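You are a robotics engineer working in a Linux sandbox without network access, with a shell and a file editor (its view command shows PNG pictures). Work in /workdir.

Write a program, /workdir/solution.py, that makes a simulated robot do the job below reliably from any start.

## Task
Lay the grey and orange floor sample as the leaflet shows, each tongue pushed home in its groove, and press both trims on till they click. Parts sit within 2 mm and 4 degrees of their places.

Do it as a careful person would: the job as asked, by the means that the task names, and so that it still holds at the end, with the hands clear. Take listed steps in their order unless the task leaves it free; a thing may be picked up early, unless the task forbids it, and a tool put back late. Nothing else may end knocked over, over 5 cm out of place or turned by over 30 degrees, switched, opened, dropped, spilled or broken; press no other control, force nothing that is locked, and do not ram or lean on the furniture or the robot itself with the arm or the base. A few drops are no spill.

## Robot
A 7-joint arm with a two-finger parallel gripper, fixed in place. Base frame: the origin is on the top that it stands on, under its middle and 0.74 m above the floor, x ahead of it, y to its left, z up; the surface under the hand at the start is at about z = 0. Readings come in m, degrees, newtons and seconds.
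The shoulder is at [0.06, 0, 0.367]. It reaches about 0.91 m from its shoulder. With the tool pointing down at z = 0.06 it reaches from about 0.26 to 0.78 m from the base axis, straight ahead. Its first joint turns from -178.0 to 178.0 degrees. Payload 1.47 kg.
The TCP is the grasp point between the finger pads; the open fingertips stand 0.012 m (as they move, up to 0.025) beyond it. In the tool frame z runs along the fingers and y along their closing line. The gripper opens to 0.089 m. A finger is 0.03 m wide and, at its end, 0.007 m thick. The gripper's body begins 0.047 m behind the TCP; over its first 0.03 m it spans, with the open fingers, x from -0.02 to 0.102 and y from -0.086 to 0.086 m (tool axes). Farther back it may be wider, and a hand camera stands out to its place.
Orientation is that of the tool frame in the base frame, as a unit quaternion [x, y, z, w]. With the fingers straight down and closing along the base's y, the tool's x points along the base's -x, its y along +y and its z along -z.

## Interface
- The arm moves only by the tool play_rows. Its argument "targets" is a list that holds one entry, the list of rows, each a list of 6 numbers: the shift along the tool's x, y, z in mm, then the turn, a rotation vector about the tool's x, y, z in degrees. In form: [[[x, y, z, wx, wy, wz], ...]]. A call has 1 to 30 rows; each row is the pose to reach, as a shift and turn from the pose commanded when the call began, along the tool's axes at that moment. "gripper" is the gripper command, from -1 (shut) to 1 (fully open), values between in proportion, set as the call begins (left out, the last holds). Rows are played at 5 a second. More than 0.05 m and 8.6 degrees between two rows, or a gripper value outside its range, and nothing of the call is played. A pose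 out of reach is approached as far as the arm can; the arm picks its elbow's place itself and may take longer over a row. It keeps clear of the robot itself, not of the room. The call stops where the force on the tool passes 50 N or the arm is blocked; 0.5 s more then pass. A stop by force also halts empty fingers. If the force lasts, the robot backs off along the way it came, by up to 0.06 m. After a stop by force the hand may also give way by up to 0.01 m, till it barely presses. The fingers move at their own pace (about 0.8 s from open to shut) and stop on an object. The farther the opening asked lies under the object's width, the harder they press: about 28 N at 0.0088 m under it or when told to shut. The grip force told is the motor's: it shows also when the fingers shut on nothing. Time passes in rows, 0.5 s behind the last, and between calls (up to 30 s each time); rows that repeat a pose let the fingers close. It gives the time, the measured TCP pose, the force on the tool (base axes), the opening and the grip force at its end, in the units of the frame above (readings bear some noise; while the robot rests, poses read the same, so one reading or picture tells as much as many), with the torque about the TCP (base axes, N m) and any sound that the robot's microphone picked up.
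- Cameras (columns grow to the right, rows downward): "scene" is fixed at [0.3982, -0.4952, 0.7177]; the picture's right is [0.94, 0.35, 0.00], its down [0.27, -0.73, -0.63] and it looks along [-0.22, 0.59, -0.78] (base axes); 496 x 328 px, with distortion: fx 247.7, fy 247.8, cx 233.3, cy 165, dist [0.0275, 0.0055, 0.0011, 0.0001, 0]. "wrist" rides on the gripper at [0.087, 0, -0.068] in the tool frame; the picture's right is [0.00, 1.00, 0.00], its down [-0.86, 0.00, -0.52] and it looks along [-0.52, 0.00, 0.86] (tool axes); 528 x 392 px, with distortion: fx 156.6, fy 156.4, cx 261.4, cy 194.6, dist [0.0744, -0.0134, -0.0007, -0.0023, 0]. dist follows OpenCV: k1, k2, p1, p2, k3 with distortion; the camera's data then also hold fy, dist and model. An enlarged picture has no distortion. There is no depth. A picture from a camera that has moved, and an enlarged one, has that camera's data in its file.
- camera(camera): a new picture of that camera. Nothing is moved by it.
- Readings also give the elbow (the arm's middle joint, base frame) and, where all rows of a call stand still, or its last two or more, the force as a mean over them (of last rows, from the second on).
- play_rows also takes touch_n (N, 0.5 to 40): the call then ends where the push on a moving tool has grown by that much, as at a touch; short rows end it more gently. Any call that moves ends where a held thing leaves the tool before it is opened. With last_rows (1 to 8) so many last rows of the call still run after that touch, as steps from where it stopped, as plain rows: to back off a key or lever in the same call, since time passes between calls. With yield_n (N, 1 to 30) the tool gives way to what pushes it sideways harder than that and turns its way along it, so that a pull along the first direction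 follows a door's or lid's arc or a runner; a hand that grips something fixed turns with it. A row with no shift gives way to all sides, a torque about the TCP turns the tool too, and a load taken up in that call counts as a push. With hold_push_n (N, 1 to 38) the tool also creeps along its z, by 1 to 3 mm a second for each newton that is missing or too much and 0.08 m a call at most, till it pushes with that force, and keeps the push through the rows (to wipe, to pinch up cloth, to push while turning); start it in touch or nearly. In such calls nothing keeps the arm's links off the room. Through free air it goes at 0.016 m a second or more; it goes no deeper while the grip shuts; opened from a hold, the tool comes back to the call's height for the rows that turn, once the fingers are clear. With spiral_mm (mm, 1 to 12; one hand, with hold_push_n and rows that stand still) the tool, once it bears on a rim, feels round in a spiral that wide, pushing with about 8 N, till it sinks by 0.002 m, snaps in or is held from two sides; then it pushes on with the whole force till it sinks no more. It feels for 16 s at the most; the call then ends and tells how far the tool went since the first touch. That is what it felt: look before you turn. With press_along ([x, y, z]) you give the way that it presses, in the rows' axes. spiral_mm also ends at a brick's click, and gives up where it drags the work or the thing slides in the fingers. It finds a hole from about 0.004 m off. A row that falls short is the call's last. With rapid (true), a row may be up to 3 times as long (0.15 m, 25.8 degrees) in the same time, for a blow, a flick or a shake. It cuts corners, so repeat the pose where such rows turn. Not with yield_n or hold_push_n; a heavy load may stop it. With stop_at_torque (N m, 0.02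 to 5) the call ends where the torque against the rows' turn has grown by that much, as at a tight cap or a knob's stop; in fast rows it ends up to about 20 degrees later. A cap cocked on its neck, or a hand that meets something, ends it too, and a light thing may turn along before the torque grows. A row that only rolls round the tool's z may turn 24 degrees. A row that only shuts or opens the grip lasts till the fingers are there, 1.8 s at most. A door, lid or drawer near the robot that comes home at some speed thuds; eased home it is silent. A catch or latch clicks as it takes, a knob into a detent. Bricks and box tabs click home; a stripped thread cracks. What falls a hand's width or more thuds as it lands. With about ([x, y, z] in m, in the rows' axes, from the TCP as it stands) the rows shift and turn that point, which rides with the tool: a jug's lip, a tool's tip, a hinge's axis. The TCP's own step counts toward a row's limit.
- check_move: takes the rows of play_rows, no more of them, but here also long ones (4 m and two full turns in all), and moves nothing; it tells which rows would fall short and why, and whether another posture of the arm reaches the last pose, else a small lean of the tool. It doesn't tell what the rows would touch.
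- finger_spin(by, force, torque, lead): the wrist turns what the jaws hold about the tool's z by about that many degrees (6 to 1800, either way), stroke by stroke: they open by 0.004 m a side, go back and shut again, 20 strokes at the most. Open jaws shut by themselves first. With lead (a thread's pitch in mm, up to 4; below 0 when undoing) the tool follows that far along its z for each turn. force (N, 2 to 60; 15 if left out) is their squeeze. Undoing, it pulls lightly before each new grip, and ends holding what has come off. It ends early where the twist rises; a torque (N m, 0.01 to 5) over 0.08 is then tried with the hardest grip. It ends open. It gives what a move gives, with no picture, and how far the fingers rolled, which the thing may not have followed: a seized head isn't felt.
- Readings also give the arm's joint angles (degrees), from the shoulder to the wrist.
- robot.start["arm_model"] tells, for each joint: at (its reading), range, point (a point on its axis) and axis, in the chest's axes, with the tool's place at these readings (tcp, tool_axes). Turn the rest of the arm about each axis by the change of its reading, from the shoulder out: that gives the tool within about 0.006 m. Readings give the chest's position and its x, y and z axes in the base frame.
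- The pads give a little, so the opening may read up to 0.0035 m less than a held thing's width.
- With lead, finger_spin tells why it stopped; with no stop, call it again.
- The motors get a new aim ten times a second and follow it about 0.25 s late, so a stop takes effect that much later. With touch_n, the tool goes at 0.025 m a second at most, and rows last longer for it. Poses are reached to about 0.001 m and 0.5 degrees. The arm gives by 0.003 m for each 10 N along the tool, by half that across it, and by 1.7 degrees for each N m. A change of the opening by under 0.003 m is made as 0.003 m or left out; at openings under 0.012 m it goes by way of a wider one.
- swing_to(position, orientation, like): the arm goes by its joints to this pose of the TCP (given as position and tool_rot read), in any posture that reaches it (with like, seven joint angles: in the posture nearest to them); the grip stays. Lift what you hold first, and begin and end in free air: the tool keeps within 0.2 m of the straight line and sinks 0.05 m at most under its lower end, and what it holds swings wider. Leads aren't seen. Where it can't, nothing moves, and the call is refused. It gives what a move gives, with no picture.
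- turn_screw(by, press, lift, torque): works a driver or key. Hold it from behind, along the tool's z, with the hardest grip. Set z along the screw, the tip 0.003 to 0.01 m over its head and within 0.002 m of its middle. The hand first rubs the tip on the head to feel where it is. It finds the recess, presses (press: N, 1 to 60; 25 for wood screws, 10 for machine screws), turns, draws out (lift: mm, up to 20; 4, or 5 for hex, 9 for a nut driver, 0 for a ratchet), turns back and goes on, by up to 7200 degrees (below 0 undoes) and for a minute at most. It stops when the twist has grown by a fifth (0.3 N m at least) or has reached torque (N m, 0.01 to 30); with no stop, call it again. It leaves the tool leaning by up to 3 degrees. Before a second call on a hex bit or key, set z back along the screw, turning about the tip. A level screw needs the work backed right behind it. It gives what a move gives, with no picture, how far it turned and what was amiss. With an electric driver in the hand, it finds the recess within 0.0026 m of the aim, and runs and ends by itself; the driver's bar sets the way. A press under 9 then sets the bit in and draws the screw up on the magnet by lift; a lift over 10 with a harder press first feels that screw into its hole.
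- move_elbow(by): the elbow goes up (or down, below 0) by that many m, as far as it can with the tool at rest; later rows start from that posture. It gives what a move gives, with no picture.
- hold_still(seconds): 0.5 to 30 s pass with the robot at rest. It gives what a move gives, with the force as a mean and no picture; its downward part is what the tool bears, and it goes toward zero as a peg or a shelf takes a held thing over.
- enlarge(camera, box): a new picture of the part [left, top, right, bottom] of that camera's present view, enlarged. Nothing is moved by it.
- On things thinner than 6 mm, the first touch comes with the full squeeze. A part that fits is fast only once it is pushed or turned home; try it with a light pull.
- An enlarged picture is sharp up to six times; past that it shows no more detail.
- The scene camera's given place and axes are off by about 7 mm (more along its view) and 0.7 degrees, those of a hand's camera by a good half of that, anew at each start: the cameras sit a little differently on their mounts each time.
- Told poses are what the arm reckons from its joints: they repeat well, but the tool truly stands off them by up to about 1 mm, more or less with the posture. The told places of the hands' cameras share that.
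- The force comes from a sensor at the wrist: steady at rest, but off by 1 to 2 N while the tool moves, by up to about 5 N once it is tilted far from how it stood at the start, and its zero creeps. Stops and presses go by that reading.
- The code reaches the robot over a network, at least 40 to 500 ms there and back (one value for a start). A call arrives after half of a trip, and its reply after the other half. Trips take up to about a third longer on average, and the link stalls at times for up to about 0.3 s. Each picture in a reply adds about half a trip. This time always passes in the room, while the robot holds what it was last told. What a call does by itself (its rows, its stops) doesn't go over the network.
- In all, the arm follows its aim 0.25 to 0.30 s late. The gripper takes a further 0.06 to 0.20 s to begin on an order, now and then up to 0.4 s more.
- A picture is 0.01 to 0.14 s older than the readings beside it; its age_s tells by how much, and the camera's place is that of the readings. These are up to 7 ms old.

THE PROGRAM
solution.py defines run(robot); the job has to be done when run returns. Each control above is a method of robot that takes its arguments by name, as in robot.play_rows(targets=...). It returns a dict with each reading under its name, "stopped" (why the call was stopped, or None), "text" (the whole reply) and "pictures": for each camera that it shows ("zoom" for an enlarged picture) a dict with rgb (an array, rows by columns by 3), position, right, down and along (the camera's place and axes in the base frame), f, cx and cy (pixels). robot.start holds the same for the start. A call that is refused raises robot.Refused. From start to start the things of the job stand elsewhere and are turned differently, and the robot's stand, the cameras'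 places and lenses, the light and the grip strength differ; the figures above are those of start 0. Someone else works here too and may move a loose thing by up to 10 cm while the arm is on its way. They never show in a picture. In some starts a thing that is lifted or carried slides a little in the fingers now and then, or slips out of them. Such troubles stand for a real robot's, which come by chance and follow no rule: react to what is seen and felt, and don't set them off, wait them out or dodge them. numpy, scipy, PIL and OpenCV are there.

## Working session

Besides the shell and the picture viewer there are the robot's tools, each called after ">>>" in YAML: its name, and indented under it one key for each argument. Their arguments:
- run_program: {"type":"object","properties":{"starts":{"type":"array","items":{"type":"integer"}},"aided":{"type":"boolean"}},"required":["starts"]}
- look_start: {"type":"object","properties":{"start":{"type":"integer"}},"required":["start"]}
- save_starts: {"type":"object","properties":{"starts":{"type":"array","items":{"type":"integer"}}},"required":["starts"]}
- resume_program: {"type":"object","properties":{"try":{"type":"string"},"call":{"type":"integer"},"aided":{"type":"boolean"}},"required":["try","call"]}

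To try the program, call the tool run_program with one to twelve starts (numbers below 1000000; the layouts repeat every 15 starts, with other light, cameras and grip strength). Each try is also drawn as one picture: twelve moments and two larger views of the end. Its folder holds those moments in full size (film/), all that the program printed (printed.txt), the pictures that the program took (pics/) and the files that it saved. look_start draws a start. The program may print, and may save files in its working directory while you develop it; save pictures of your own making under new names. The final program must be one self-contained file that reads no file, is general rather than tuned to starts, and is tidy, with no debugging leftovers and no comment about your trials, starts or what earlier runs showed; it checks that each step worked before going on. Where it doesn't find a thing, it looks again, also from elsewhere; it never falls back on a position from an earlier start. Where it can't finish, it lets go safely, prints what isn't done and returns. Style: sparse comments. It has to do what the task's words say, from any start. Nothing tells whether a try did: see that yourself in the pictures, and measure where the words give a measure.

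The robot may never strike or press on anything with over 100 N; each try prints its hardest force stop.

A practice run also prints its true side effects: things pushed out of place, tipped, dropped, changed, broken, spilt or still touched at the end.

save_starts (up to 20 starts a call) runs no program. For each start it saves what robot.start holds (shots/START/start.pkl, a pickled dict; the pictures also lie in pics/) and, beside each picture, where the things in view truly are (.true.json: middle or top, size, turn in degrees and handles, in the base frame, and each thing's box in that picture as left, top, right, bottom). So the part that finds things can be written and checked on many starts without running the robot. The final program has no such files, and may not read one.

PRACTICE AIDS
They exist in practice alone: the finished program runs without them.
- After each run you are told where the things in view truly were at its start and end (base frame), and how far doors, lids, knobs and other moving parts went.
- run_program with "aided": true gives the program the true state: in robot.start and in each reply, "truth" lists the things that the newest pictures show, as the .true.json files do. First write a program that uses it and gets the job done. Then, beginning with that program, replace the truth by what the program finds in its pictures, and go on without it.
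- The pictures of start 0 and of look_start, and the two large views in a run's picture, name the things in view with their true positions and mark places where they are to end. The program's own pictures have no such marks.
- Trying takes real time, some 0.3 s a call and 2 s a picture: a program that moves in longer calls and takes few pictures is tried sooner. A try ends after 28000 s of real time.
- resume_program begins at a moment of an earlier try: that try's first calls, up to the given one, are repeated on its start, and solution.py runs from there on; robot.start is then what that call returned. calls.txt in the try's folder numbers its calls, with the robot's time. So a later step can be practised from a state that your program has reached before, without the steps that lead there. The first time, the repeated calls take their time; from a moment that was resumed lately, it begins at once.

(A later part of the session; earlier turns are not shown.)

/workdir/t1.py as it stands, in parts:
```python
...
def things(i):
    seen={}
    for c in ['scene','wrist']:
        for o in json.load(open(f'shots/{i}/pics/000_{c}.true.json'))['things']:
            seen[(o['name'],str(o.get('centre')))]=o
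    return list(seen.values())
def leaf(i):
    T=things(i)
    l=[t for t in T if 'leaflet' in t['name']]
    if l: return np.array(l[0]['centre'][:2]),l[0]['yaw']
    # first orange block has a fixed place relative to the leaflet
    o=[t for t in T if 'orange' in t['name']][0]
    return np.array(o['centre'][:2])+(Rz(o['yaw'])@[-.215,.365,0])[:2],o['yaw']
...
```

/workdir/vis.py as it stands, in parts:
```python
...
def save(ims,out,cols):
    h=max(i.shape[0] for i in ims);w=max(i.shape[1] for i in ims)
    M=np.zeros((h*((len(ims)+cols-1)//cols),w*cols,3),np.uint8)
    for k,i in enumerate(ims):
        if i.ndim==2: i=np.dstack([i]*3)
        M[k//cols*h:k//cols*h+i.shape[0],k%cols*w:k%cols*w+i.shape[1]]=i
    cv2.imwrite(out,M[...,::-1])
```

```bash
cd /workdir && ls && cat lib0.py && cat e.py && cat vis.py && cat kin.py && cat t1.py && ls runs/010_start0 runs/010_start0/pics
```

```text
cal0.pkl
e.py
kin.py
lib0.py
mont.py
pics
runs
shots
solution.py
start0
t1.py
t2.py
t3.py
v
vis.py
import numpy as np, cv2, pickle
from scipy.spatial.transform import Rotation as Rot
np.set_printoptions(precision=4,suppress=True,linewidth=200)
def Rz(a):
    a=np.radians(a);c,s=np.cos(a),np.sin(a)
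    return np.array([[c,-s,0],[s,c,0],[0,0,1.]])
def wrap(a): return (a+180)%360-180
def down(yaw,lean=0):
    return Rz(yaw)@np.diag([1.,-1,-1])@Rot.from_euler('y',lean,degrees=True).as_matrix()
def cyl(p,R):
    az=np.degrees(np.arctan2(p[1],p[0]-.06)); y=R[:,1]; h=np.degrees(np.arctan2(y[1],y[0]))+90
    return np.r_[az,np.hypot(p[1],p[0]-.06),p[2],wrap(h-az),Rot.from_matrix(down(h).T@R).as_rotvec(degrees=True)]
def uncyl(c):
    return np.array([.06,0,c[2]])+Rz(c[0])[:,0]*c[1],down(c[0]+c[3])@Rot.from_rotvec(c[4:],degrees=True).as_matrix()
class Arm:
    def __init__(s,robot):
        s.r=robot; s.take(robot.start); s.log=[]
    def take(s,r):
        s.last=r; s.p=np.array(r['position']); s.R=Rot.from_quat(r['tool_rot']).as_matrix(); return r
    def rel(s,P):
        return [[float(x) for x in np.r_[s.R.T@(p-s.p)*1000,Rot.from_matrix(s.R.T@R).as_rotvec(degrees=True)]] for p,R in P]
    def path(s,p,R,step):
        a,b=cyl(s.p,s.R),cyl(p,R)
        n=int(max(1,np.ceil(np.linalg.norm(p-s.p)/step),np.ceil((abs(b[0]+b[3]-a[0]-a[3])+np.linalg.norm(b[4:]-a[4:]))/7.5),np.ceil(abs(b[0]-a[0])/57*max(a[1],b[1])/step)))
        if np.linalg.norm((p-s.p)[:2])<.1:
            return [(s.p+(p-s.p)*k/n,uncyl(a+(b-a)*k/n)[1]) for k in range(1,n+1)]
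        return [uncyl(a+(b-a)*k/n) for k in range(1,n+1)]
    def move(s,p,R=None,step=0.035,hold=0,**kw):
        R=s.R if R is None else R
        P=s.path(np.array(p,float),R,step); P+=[P[-1]]*hold
        while P:
            k=20 if len(P)>22 and step>.01 else 30
            r=s.take(s.r.play_rows(targets=[s.rel(P[:k])],**kw)); P=P[k:]
            if r['stopped']: return r
        return r
    def shift(s,d,n=1,hold=0,**kw):
        rows=[[float(x) for x in np.r_[s.R.T@np.array(d)*1000*min(k,n)/n,0,0,0]] for k in range(1,n+hold+1)]
        return s.take(s.r.play_rows(targets=[rows],**kw))
    def zoom(s,pts,tag='',cam='wrist'):
        pic=s.wrist()
        X=np.array(pts)-pic['position']; M=np.array([pic['right'],pic['down'],pic['along']])
        uv,_=cv2.projectPoints(X@M.T,np.zeros(3),np.zeros(3),np.array([[pic['f'],0,pic['cx']],[0,pic['fy'],pic['cy']],[0,0,1]]),np.array(pic['dist']))
        uv=np.clip(uv[:,0],0,[528,392]); b=[*uv.min(0),*uv.max(0)]
        r=s.r.enlarge(camera='wrist',box=[int(x) for x in b]); z=r['pictures']['zoom']
        s.log.append(dict(tag=tag,pic=z,p=s.p,R=s.R,truth=r.get('truth'))); s.dump()
        return r
    def snap(s,tag='',cam='wrist'):
        r=s.r.camera(camera=cam); s.log.append(dict(tag=tag,pic=r['pictures'][cam],p=s.p,R=s.R,truth=r.get('truth'))); s.dump(); return r
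    def wrist(s):
        w=dict(s.r.start['pictures']['wrist']); R0=Rot.from_quat(s.r.start['tool_rot']).as_matrix(); p0=np.array(s.r.start['position'])
        w['position']=s.p+s.R@R0.T@(w['position']-p0)
        for k in('right','down','along'): w[k]=s.R@R0.T@w[k]
        return w
    def dump(s): pickle.dump(s.log,open('log.pkl','wb'))
def sq(c,h): return [np.array(c)+[a*h,b*h,0] for a in(-1,1) for b in(-1,1)]
def run(robot):
    a=Arm(robot)
    G=lambda op: op/.0889*2-1
    def szoom(c,h,tag):
        pic=robot.start['pictures']['scene']; M=np.array([pic['right'],pic['down'],pic['along']]); Y=M@(np.array(c)-pic['position']); u=Y[:2]/Y[2]*pic['f']+[pic['cx'],pic['cy']]; k=h/Y[2]*pic['f']
        r=robot.enlarge(camera='scene',box=[int(x) for x in np.clip([u[0]-k,u[1]-k,u[0]+k,u[1]+k],0,[496,328,496,328])]); a.log.append(dict(tag=tag,pic=r['pictures']['zoom'],p=a.p,R=a.R,q=a.last['joint angles'],op=a.last['opening'])); a.dump()
    for hd,op in[(0,.0889),(90,.066),(90,.034),(-90,0)]:
        a.move([.42,-.1,.25],down(hd),gripper=G(op),hold=2); szoom([.42,-.1,.35],.16,'grip')
    for q in ([.58,.243,.011],):
        q=np.array(q)
        for hd in (45,135,-45,-135):
            a.move(q+[0,0,.1],down(hd),gripper=1);a.move(q+[0,0,.055]+Rz(hd)[:,0]*.03,down(hd)); a.zoom([q+Rz(hd)@[i*.03,j*.03,k*.007] for i in(-1,1) for j in(-1,1) for k in(-1,1)],'side'); a.move(q+[0,0,.1])
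import numpy as np, cv2, pickle
from lib0 import Rz
def proj(pic,X):
    M=np.array([pic['right'],pic['down'],pic['along']]); Y=(np.asarray(X)-pic['position'])@M.T
    x,y=Y[...,0]/Y[...,2],Y[...,1]/Y[...,2]
    if 'dist' in pic:
        k1,k2,p1,p2,k3=pic['dist']; r=x*x+y*y; g=1+k1*r+k2*r*r+k3*r**3
        x,y=x*g+2*p1*x*y+p2*(r+2*x*x),y*g+p1*(r+2*y*y)+2*p2*x*y
    return np.stack([pic['f']*x+pic['cx'],pic.get('fy',pic['f'])*y+pic['cy']],-1)
def ortho(pic,c,yaw,z,half,res,grid=None,off=(0,0)):
    n=int(round(2*half/res)); t=(np.arange(n)-(n-1)/2)*res
    u,v=np.meshgrid(t+off[0],-t+off[1])
    X=np.stack([u,v,0*u],-1)@Rz(yaw).T+[c[0],c[1],z]
    uv=proj(pic,X).astype(np.float32)
    im=cv2.remap(np.ascontiguousarray(pic['rgb']),uv[...,0],uv[...,1],cv2.INTER_CUBIC)
    if grid:
        for ax in (0,1):
            for g in np.arange(np.ceil((off[ax]-half)/grid),(off[ax]+half)/grid):
                k=int(round((n-1)/2+(g*grid-off[ax])/res*(1 if ax==0 else -1)))
                if 0<=k<n:
                    if ax==0: im[::6,k]=(0,255,255); cv2.putText(im,'%d'%round(g*grid*1000),(k+2,12),0,.4,(255,255,0))
                    else: im[k,::6]=(0,255,255); cv2.putText(im,'%d'%round(g*grid*1000),(2,k-2),0,.4,(255,255,0))
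    return im
def save(ims,out,cols):
    h=max(i.shape[0] for i in ims);w=max(i.shape[1] for i in ims)
    M=np.zeros((h*((len(ims)+cols-1)//cols),w*cols,3),np.uint8)
    for k,i in enumerate(ims):
        if i.ndim==2: i=np.dstack([i]*3)
        M[k//cols*h:k//cols*h+i.shape[0],k%cols*w:k%cols*w+i.shape[1]]=i
    cv2.imwrite(out,M[...,::-1])
import numpy as np
from scipy.spatial.transform import Rotation as Rot
def turn(axis,a):
    K=np.array([[0,-axis[2],axis[1]],[axis[2],0,-axis[0]],[-axis[1],axis[0],0]])
    return np.eye(3)+np.sin(a)*K+(1-np.cos(a))*K@K
class Kin:
    def __init__(s,start):
        m=start['arm_model']; o=np.array(start['chest position']); A=np.array(start['chest axes']).T
        s.q0=np.radians(m['at']); s.lim=np.radians(m['range'])
        s.pts=np.array(m['point'])@A.T+o; ax=np.array(m['axis'])@A.T; s.ax=ax/np.linalg.norm(ax,axis=1)[:,None]
        s.tcp=A@m['tcp']+o; s.R=Rot.from_matrix(A@np.array(m['tool_axes']).T).as_matrix()
    def fk(s,q):
        R=np.eye(3);t=np.zeros(3);P=[];A=[]
        for i in range(7):
            P.append(R@s.pts[i]+t);A.append(R@s.ax[i])
            Q=turn(s.ax[i],q[i]-s.q0[i]); t=t+R@(s.pts[i]-Q@s.pts[i]); R=R@Q
        return R@s.tcp+t,R@s.R,np.array(P),np.array(A)
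from vis import *
import json,glob,os
def things(i):
    seen={}
    for c in ['scene','wrist']:
        for o in json.load(open(f'shots/{i}/pics/000_{c}.true.json'))['things']:
            seen[(o['name'],str(o.get('centre')))]=o
    return list(seen.values())
def leaf(i):
    T=things(i)
    l=[t for t in T if 'leaflet' in t['name']]
    if l: return np.array(l[0]['centre'][:2]),l[0]['yaw']
    # first orange block has a fixed place relative to the leaflet
    o=[t for t in T if 'orange' in t['name']][0]
    return np.array(o['centre'][:2])+(Rz(o['yaw'])@[-.215,.365,0])[:2],o['yaw']
if __name__=='__main__':
  ims=[]
  for i in sorted(map(int,os.listdir('shots'))):
    d=pickle.load(open(f'shots/{i}/start.pkl','rb'))
    c,y=leaf(i)
    u,v=np.meshgrid(np.arange(-.1,.24,.0015),np.arange(.15,-.03,-.0015))
    X=np.stack([u,-.0965+v*np.cos(1.08),v*np.sin(1.08)],-1)@Rz(y).T+[*c,0]
    two=[]
    for cam in('scene','wrist'):
        uv=proj(d['pictures'][cam],X).astype(np.float32)
        two.append(cv2.remap(d['pictures'][cam]['rgb'],uv[...,0],uv[...,1],cv2.INTER_CUBIC))
    im=np.vstack(two); cv2.putText(im,str(i),(2,14),0,.5,(0,0,255),2); ims.append(im)
  save(ims,'v/a.png',7)
runs/010_start0:
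calls.txt
film
film.png
log.pkl
pics
printed.txt
solution.py

runs/010_start0/pics:
000_scene.json
000_scene.png
000_wrist.json
000_wrist.png
004_zoom.json
004_zoom.png
006_zoom.json
006_zoom.png
009_zoom.json
009_zoom.png
013_zoom.json
013_zoom.png
017_zoom.json
017_zoom.png
022_zoom.json
022_zoom.png
028_zoom.json
028_zoom.png
033_zoom.json
033_zoom.png
```

```bash
cd /workdir && cat t2.py && cat t3.py && cat mont.py && ls shots/0 shots/0/pics && cat shots/0/pics/*scene.true.json | head -150
```

```text
import numpy as np, cv2, pickle
from scipy.spatial.transform import Rotation as Rot
from scipy.optimize import least_squares
from lib0 import Rz
from vis import save
np.set_printoptions(precision=3,suppress=True,linewidth=200)
class View:
    def __init__(s,pic):
        s.pic=pic; s.rgb=pic['rgb'].astype(np.float32); s.p=np.array(pic['position'])
        s.R=Rot.from_matrix(np.array([pic['right'],pic['down'],pic['along']]).T).as_matrix()
    def pose(s,m): return s.p+s.R@m[:3], s.R@Rot.from_rotvec(m[3:6]).as_matrix()
    def proj(s,X,m):
        p,R=s.pose(m); Y=(X-p)@R; k=1+(m[6] if len(m)>6 else 0); c=s.pic
        return np.stack([c['f']*k*Y[...,0]/Y[...,2]+c['cx'],c['f']*k*Y[...,1]/Y[...,2]+c['cy']],-1)
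    def at(s,uv):
        uv=uv.astype(np.float32); sh=uv.shape[:-1]; uv=uv.reshape(sh[0],-1,2)
        return cv2.remap(s.rgb,uv[...,0],uv[...,1],cv2.INTER_LINEAR,borderValue=(np.nan,)*3).reshape(*sh,3)
# g: named geometry; edges: axis, coordinate name, sign, from, to, top, bottom
G=dict(fxo=-.12,fyo=.12,fxi=-.096,fyi=.096,fxe=.066,fye=-.066,bx=.12,by=-.12,zf=.034,zb=.02)
EDG=[(0,'fxo',-1,-.06,.115,'zf','zb'),(1,'fyo',1,-.115,.06,'zf','zb'),(0,'fxi',1,-.06,.085,'zf','zb'),(1,'fyi',-1,-.085,.06,'zf','zb'),
     (0,'fxe',1,.102,.116,'zf','zb'),(1,'fye',-1,-.116,-.102,'zf','zb'),(0,'bx',1,-.115,.115,'zb','zb'),(1,'by',-1,-.115,.115,'zb','zb')]
def pts(g,items):
    X=np.zeros((len(items),3))
    for i,(ax,name,t,z) in enumerate(items): X[i,ax]=g[name];X[i,1-ax]=t;X[i,2]=g[z]
    return X
def measure(v,m,pose,g,rng):
    Rb=Rz(pose[2]); o=np.r_[pose[:2],0]; cam=(v.pose(m)[0]-o)@Rb; items=[];N=[]
    for ax,name,sg,a,b,zt,zb in EDG:
        face=(cam[ax]-g[name])*sg>0
        for t in np.arange(a+.005,b,.01):
            items.append((ax,name,t,zb if face else zt)); n=np.zeros(3);n[ax]=sg;N.append(n)
    X=pts(g,items)@Rb.T+o;N=np.array(N)@Rb.T;T=np.cross(N,[0,0,1])
    d=np.arange(-rng,rng+1e-6,.0001); tt=np.linspace(-.004,.004,13)
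    P=v.at(v.proj(X[:,None,None]+N[:,None,None]*d[None,:,None,None]+T[:,None,None]*tt[None,None,:,None],m)).mean(2)
    D=np.linalg.norm(P[:,6:]-P[:,:-6],axis=2); ok=np.isfinite(D).all(1); D=np.nan_to_num(D)
    D=cv2.GaussianBlur(D,(0,0),2.5,sigmaY=.01); k=D.argmax(1); off=d[3:-3][k]; ok&=D.max(1)>3
    u=v.proj(X+N*off[:,None],m); tn=v.proj(X+N*off[:,None]+T*.001,m)-u; n=np.c_[tn[:,1],-tn[:,0]]; n/=np.linalg.norm(n,axis=1)[:,None]
    return [items[i] for i in np.where(ok)[0]],u[ok],n[ok]
if __name__=='__main__':
  L=[l for l in pickle.load(open('runs/007_start0/log.pkl','rb')) if l['tag']=='board']+pickle.load(open('runs/004_start0/log.pkl','rb'))[:4]
  V=[View(l['pic']) for l in L]
  for free,usef in [([],0),([],1),(['fxi','fyi','fxe','fye','zf'],0),(['fxi','fyi','fxe','fye','zf','bx','by'],0)]:
    x=np.r_[.398,.088,48,np.zeros(7),[G[k] for k in free]]
    def un(x): g=dict(G);g.update(zip(free,x[10:]));m=x[3:10].copy();m[6]*=usef;return x[:3],m,g
    for rng in(.009,.004,.0015,.0015):
        pose,m,g=un(x); M=[measure(v,m,pose,g,rng) for v in V]
        def res(x,sep=False):
            pose,m,g=un(x); r=[((v.proj(pts(g,it)@Rz(pose[2]).T+np.r_[pose[:2],0],m)-u)*n).sum(1) for v,(it,u,n) in zip(V,M)]
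            return r if sep else np.concatenate(r)
        x=least_squares(res,x,loss='cauchy',f_scale=rng*400,x_scale=np.r_[1,1,500,1,1,1,5,5,5,5,np.ones(len(free))]).x
    print('pose',x[:3]*[1000,1000,1],'mount',x[3:6]*1000,np.degrees(x[6:9]),x[9],dict(zip(free,np.round(x[10:]*1000,2))))
    print(np.array([np.median(abs(r)) for r in res(x,1)]))
    pose,m,g=un(x)
    for v,(it,u,n) in zip(V,M):
        f=lambda q:((v.proj(pts(g,it)@Rz(q[2]).T+np.r_[q[:2],q[3]],m)-u)*n).sum(1)
        q=least_squares(f,np.r_[pose,0],loss='cauchy',f_scale=.3,x_scale=[1,1,500,1]).x
        if not usef and not free: print('   ',(q-np.r_[pose,0])*[1000,1000,1,1000],np.median(abs(f(q))).round(2))
    if len(free)==5: pickle.dump((pose,m),open('cal0.pkl','wb'))
from t2 import *
import vis
pose,m=pickle.load(open('cal0.pkl','rb'));m=m[:6]
def fix(pic):
    v=View(pic);p,R=v.pose(m);q=dict(pic);q.update(position=p,right=R[:,0],down=R[:,1],along=R[:,2]);return q
L=pickle.load(open('runs/004_start0/log.pkl','rb'));K=pickle.load(open('runs/007_start0/log.pkl','rb'))
o=lambda l,z,off,h=.012:vis.ortho(fix(l['pic']),pose[:2],pose[2],z,h,h/150,.002,off)
ims=[o(L[2],.032,(.078,.102)),o(L[3],.032,(.078,-.048)),o(L[3],.032,(.076,-.078)),o(L[4],.032,(-.104,-.078)),o(L[6],.032,(.076,-.078)),o(L[6],.032,(.078,-.048)),
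  o(L[7],.032,(.078,.102)),o(L[5],.032,(-.104,-.078)),o(L[1],.034,(-.1,.1)),o(L[2],.034,(.066,.1)),o(L[7],.02,(.066,.098)),o(L[5],.02,(-.1,-.066))]
vis.save([cv2.resize(i,None,fx=1.5,fy=1.5) for i in ims],'v/a.png',4)
import sys
from PIL import Image
def mont(files,out,cols=2,scale=2):
    ims=[Image.open(f).convert('RGB') for f in files]
    w=max(i.size[0] for i in ims);h=max(i.size[1] for i in ims)
    w=int(w*scale);h=int(h*scale)
    M=Image.new('RGB',(w*cols,h*((len(ims)+cols-1)//cols)))
    for i,m in enumerate(ims): M.paste(m.resize((int(m.size[0]*scale),int(m.size[1]*scale)),Image.LANCZOS),((i%cols)*w,(i//cols)*h))
    M.save(out)
if __name__=='__main__':
    mont(sys.argv[4:],sys.argv[1],int(sys.argv[2]),float(sys.argv[3]))
shots/0:
pics
start.pkl

shots/0/pics:
000_scene.json
000_scene.png
000_scene.true.json
000_wrist.json
000_wrist.png
000_wrist.true.json
{"time_s": 0.0, "things": [{"name": "sample board", "centre": [0.398, 0.088, 0.017], "size": [0.24, 0.24, 0.034], "yaw": 48.0, "tilt": 0, "foot_top_z": [0.0, 0.034], "box": [242, 138, 336, 212]}, {"name": "orange floor block", "centre": [0.241, -0.097, 0.011], "size": [0.057, 0.057, 0.014], "yaw": -135.0, "tilt": 0, "foot_top_z": [0.004, 0.018], "box": [216, 189, 237, 209]}, {"name": "orange floor block", "centre": [0.168, -0.165, 0.011], "size": [0.057, 0.057, 0.014], "yaw": -45.0, "tilt": 0, "foot_top_z": [0.004, 0.018], "box": [187, 200, 209, 221]}, {"name": "grey floor block", "centre": [0.651, 0.314, 0.011], "size": [0.057, 0.057, 0.014], "yaw": -135.0, "tilt": 0, "foot_top_z": [0.004, 0.018], "box": [351, 139, 373, 154]}, {"name": "grey floor block", "centre": [0.58, 0.243, 0.011], "size": [0.057, 0.057, 0.014], "yaw": -135.0, "tilt": 0, "foot_top_z": [0.004, 0.018], "box": [331, 146, 353, 163]}, {"name":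 "orange floor block", "centre": [0.304, -0.165, 0.011], "size": [0.057, 0.057, 0.014], "yaw": 135.0, "tilt": 0, "foot_top_z": [0.004, 0.018], "box": [227, 212, 251, 234]}, {"name": "orange floor block", "centre": [0.299, -0.33, 0.011], "size": [0.057, 0.057, 0.014], "yaw": 23.0, "tilt": 0, "foot_top_z": [0.004, 0.018], "box": [205, 264, 227, 289]}, {"name": "grey floor block", "centre": [0.714, 0.25, 0.011], "size": [0.057, 0.057, 0.014], "yaw": -45.0, "tilt": 0, "foot_top_z": [0.004, 0.018], "box": [369, 154, 393, 172]}, {"name": "grey floor block", "centre": [0.646, 0.177, 0.011], "size": [0.057, 0.057, 0.014], "yaw": -135.0, "tilt": 0, "foot_top_z": [0.004, 0.018], "box": [348, 163, 372, 181]}, {"name": "orange floor block", "centre": [0.37, -0.231, 0.011], "size": [0.057, 0.057, 0.014], "yaw": 135.0, "tilt": 0, "foot_top_z": [0.004, 0.018], "box": [240, 237, 265, 263]}, {"name": "long edge trim", "centre": [0.728, 0.163, 0.011], "size": [0.21, 0.024, 0.014], "yaw": -135.0, "tilt": 0, "foot_top_z": [0.004, 0.018], "box": [358, 168, 412, 196]}, {"name": "short edge trim", "centre": [0.765, 0.126, 0.011], "size": [0.024, 0.186, 0.014], "yaw": -45.0, "tilt": 0, "foot_top_z": [0.004, 0.018], "box": [372, 180, 422, 208]}]}
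```

```bash
cd /workdir && python -c "
import pickle,cv2,numpy as np
from vis import *
L=pickle.load(open('runs/010_start0/log.pkl','rb'))
for l in L: print(l['tag'],l['pic']['rgb'].shape,l['pic']['f'],l['p'])
save([l['pic']['rgb'] for l in L[:4]],'v/a.png',2)
save([l['pic']['rgb'] for l in L[4:]],'v/b.png',2)
"
```

```text
grip (324, 496, 3) 523.5 [ 0.4206 -0.0996  0.2499]
grip (324, 496, 3) 523.5 [ 0.4198 -0.1     0.2503]
grip (324, 496, 3) 523.5 [ 0.4198 -0.1001  0.2503]
grip (324, 496, 3) 523.5 [ 0.4199 -0.1004  0.2498]
side (393, 528, 3) 1191.6 [0.6016 0.2648 0.0666]
side (393, 528, 3) 1191.6 [0.5589 0.2644 0.0664]
side (393, 528, 3) 1191.6 [0.6014 0.2221 0.0666]
side (393, 528, 3) 1191.6 [0.5584 0.2218 0.0658]
```

View /workdir/v/a.png

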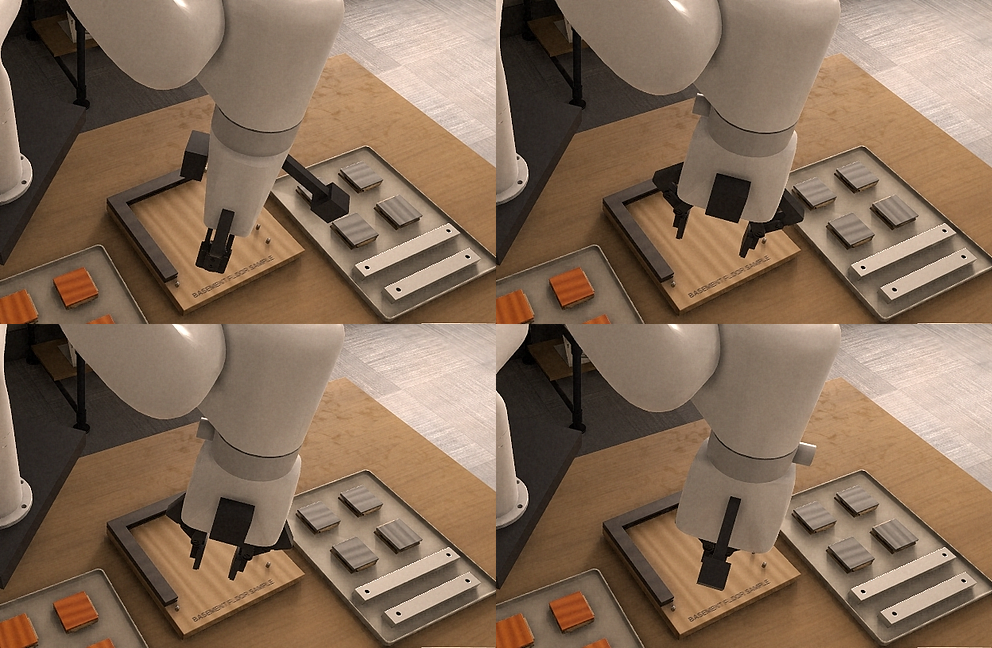

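View /workdir/v/b.png

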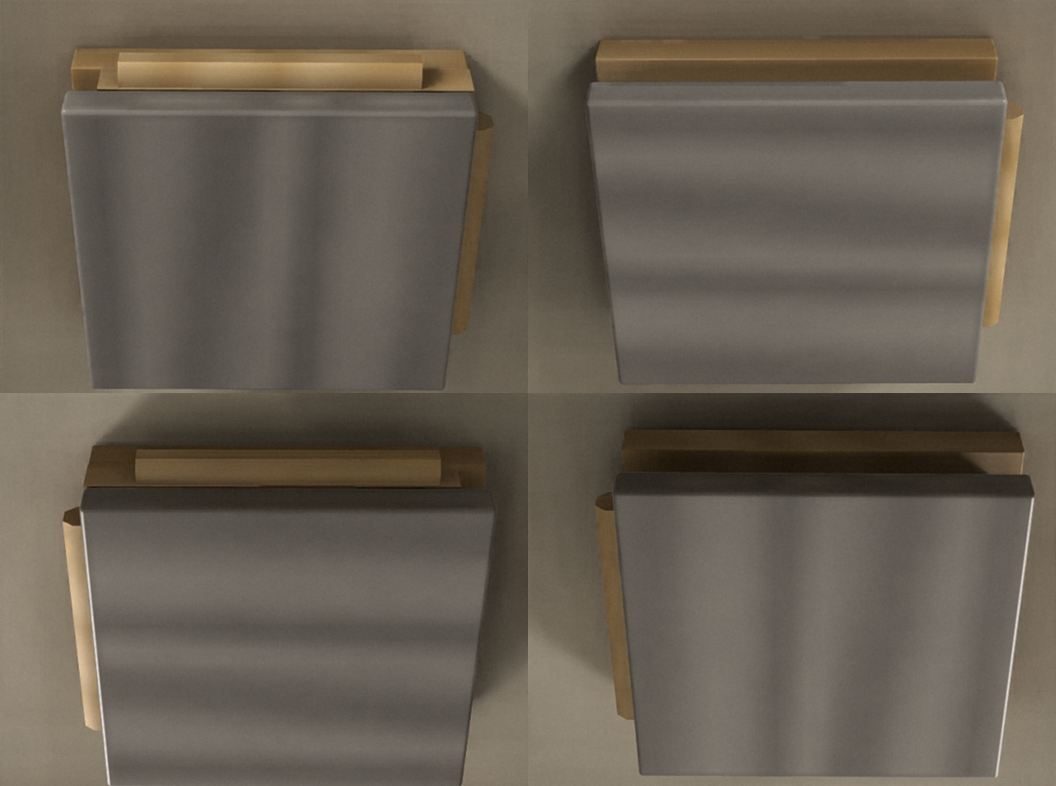

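```bash
cd /workdir && python mont.py v/a.png 4 1 $(for i in 0 1 2 3 4 5 6 7 8 9 10 11 12 13 14 1002; do echo shots/$i/pics/000_scene.png; done) && python mont.py v/b.png 4 0.95 $(for i in 0 1 2 3 4 5 6 7 8 9 10 11 12 13 14 1002; do echo shots/$i/pics/000_wrist.png; done) && python -c "
from t1 import *
for i in range(15):
    d=pickle.load(open(f'shots/{i}/start.pkl','rb'))
    T=things(i); c,y=leaf(i)
    b=[t for t in T if 'board' in t['name']][0]
    print(i,'tcp',np.round(d['position'],2),'board',b['centre'][:2],b['yaw'],'leaf',np.round(c,3),y, 'scene',np.round(d['pictures']['scene']['position'],2))
    print('    ',' '.join('%s(%.3f,%.3f,%d)'%(t['name'][0].upper(),*t['centre'][:2],t['yaw']) for t in T if 'block' in t['name'] or 'trim' in t['name']))
"
```

```text
0 tcp [0.33 0.15 0.33] board [0.398, 0.088] 48.0 leaf [ 0.651 -0.203] -135.0 scene [ 0.4  -0.5   0.72]
     O(0.241,-0.097,-135) O(0.168,-0.165,-45) G(0.651,0.314,-135) G(0.580,0.243,-135) O(0.304,-0.165,135) O(0.299,-0.330,23) G(0.714,0.250,-45) G(0.646,0.177,-135) O(0.370,-0.231,135) L(0.728,0.163,-135) S(0.765,0.126,-45)
1 tcp [0.01 0.47 0.34] board [0.276, 0.337] -80.0 leaf [0.554 0.317] -90.0 scene [0.4  0.5  0.56]
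     O(0.189,0.102,-90) O(0.185,0.002,0) G(0.189,0.682,-90) G(0.189,0.582,-90) O(0.282,0.098,180) O(0.350,0.004,-149) G(0.286,0.708,-32) G(0.282,0.582,-90) O(0.375,0.098,180) L(0.350,0.630,-90) S(0.402,0.630,0)
2 tcp [0.32 0.31 0.25] board [0.508, 0.01] -133.0 leaf [ 0.686 -0.167] -135.0 scene [ 0.4  -0.49  0.56]
     O(0.276,-0.061,-135) O(0.242,-0.188,94) G(0.686,0.349,-135) G(0.615,0.278,-135) O(0.339,-0.130,135) O(0.294,-0.264,-28) G(0.774,0.307,-67) G(0.681,0.212,-135) O(0.405,-0.195,135) L(0.764,0.198,-135) S(0.800,0.162,-45)
3 tcp [0.34 0.3  0.25] board [0.549, 0.031] 40.0 leaf [0.29 0.29] 45.0 scene [ 0.22 -0.49  0.56]
     O(0.714,0.203,45) O(0.787,0.271,135) G(0.313,-0.225,46) G(0.383,-0.153,46) O(0.651,0.271,-45) O(0.648,0.397,175) G(0.249,-0.163,136) G(0.317,-0.089,46) O(0.585,0.337,-45) L(0.234,-0.076,46) S(0.197,-0.039,136) B(0.686,0.304,45)
4 tcp [ 0.13 -0.43  0.34] board [0.388, -0.278] -105.0 leaf [ 0.367 -0.603] -180.0 scene [0.4  0.64 0.56]
     O(0.152,-0.239,180) O(0.020,-0.436,171) G(0.735,-0.230,180) G(0.635,-0.230,180) O(0.148,-0.332,90) O(0.052,-0.332,180) G(0.718,-0.311,175) G(0.634,-0.323,180) O(0.148,-0.425,90) L(0.682,-0.391,180) S(0.682,-0.443,-90) B(0.100,-0.330,180)
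5 tcp [ 0.46 -0.06  0.26] board [0.387, -0.3] 179.0 leaf [ 0.367 -0.554] 180.0 scene [ 0.4  -0.64  0.72]
     O(0.152,-0.189,180) O(0.042,-0.253,7) G(0.732,-0.189,180) G(0.632,-0.189,180) O(0.148,-0.282,90) O(0.027,-0.338,115) G(0.749,-0.281,-144) G(0.632,-0.282,180) O(0.148,-0.375,90) L(0.680,-0.350,180) S(0.680,-0.402,-90) T(0.680,-0.280,180)
6 tcp [ 0.42 -0.19  0.33] board [0.371, -0.345] -175.0 leaf [ 0.367 -0.604] 180.0 scene [ 0.22 -0.65  0.56]
     O(0.152,-0.239,180) O(0.052,-0.235,-90) G(0.732,-0.239,180) G(0.632,-0.239,180) O(0.148,-0.332,90) O(0.067,-0.364,102) G(0.714,-0.322,-54) G(0.632,-0.332,180) O(0.148,-0.425,90) L(0.680,-0.400,180) S(0.680,-0.452,-90) T(0.680,-0.330,180)
7 tcp [ 0.33 -0.36  0.3 ] board [0.382, -0.248] 4.0 leaf [ 0.367 -0.555] -180.0 scene [ 0.4  -0.64  0.71]
     O(0.152,-0.189,180) O(0.052,-0.185,-90) G(0.732,-0.189,180) G(0.632,-0.189,180) O(0.148,-0.282,90) O(0.016,-0.350,130) G(0.732,-0.278,-90) G(0.632,-0.282,180) O(0.148,-0.375,90) L(0.680,-0.350,180) S(0.680,-0.402,-90) B(0.100,-0.280,180)
8 tcp [ 0.33 -0.33  0.28] board [0.339, -0.245] 168.0 leaf [ 0.34 -0.55] 180.0 scene [ 0.22 -0.64  0.56]
     O(0.102,-0.189,180) O(0.002,-0.185,-90) G(0.689,-0.180,178) G(0.589,-0.177,178) O(0.098,-0.282,90) O(0.010,-0.349,167) G(0.662,-0.261,-169) G(0.586,-0.270,178) O(0.098,-0.375,90) L(0.632,-0.340,178) S(0.630,-0.392,-92) B(0.050,-0.280,180) T(0.634,-0.270,178)
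9 tcp [ 0.48 -0.09  0.25] board [0.391, -0.338] -82.0 leaf [ 0.367 -0.604] 180.0 scene [ 0.05 -0.64  0.56]
     O(0.152,-0.239,180) O(0.052,-0.235,-90) G(0.732,-0.239,180) G(0.632,-0.239,180) O(0.148,-0.332,90) O(0.016,-0.343,-20) G(0.773,-0.318,0) G(0.632,-0.332,180) O(0.148,-0.425,90) L(0.680,-0.400,180) S(0.680,-0.452,-90) T(0.680,-0.330,180)
10 tcp [ 0.35 -0.4   0.25] board [0.308, -0.178] -53.0 leaf [ 0.492 -0.359] -135.0 scene [ 0.05 -0.5   0.56]
     O(0.064,-0.274,-135) O(-0.009,-0.342,-45) G(0.474,0.136,-135) G(0.403,0.066,-135) O(0.127,-0.342,135) O(0.057,-0.454,-177) G(0.537,0.073,-45) G(0.469,0.000,-135) O(0.193,-0.408,135) L(0.552,-0.014,-135) S(0.588,-0.051,-45) B(0.092,-0.375,-135)
11 tcp [ 0.5  -0.19  0.29] board [0.383, -0.349] -173.0 leaf [ 0.367 -0.604] 180.0 scene [ 0.05 -0.65  0.72]
     O(0.152,-0.239,180) O(0.061,-0.426,-132) G(0.732,-0.239,180) G(0.632,-0.239,180) O(0.148,-0.332,90) O(0.052,-0.332,180) G(0.732,-0.328,-90) G(0.632,-0.332,180) O(0.148,-0.425,90) L(0.680,-0.400,180) S(0.680,-0.452,-90) T(0.680,-0.330,180)
12 tcp [0.32 0.42 0.27] board [0.324, 0.279] -94.0 leaf [0.6  0.29] -90.0 scene [0.05 0.5  0.56]
     O(0.239,0.052,-90) O(0.282,-0.065,5) G(0.239,0.632,-90) G(0.239,0.532,-90) O(0.332,0.048,180) O(0.371,-0.042,-25) G(0.328,0.632,0) G(0.332,0.532,-90) O(0.425,0.048,180) L(0.400,0.580,-90) S(0.452,0.580,0) T(0.330,0.580,-90)
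13 tcp [0.41 0.01 0.33] board [0.379, -0.295] 178.0 leaf [ 0.367 -0.554] 180.0 scene [ 0.4  -0.65  0.72]
     O(0.152,-0.189,180) O(0.052,-0.185,-90) G(0.732,-0.189,180) G(0.632,-0.189,180) O(0.148,-0.282,90) O(0.055,-0.370,-109) G(0.732,-0.278,-90) G(0.632,-0.282,180) O(0.148,-0.375,90) L(0.680,-0.350,180) S(0.680,-0.402,-90)
14 tcp [ 0.41 -0.21  0.34] board [0.327, -0.251] 88.0 leaf [ 0.317 -0.604] 180.0 scene [ 0.22 -0.5   0.56]
     O(0.102,-0.239,180) O(0.002,-0.235,-90) G(0.687,-0.226,179) G(0.587,-0.225,179) O(0.098,-0.332,90) O(0.010,-0.445,60) G(0.700,-0.304,12) G(0.585,-0.318,179) O(0.098,-0.425,90) L(0.633,-0.387,179) S(0.632,-0.439,-91) T(0.634,-0.317,179)
```

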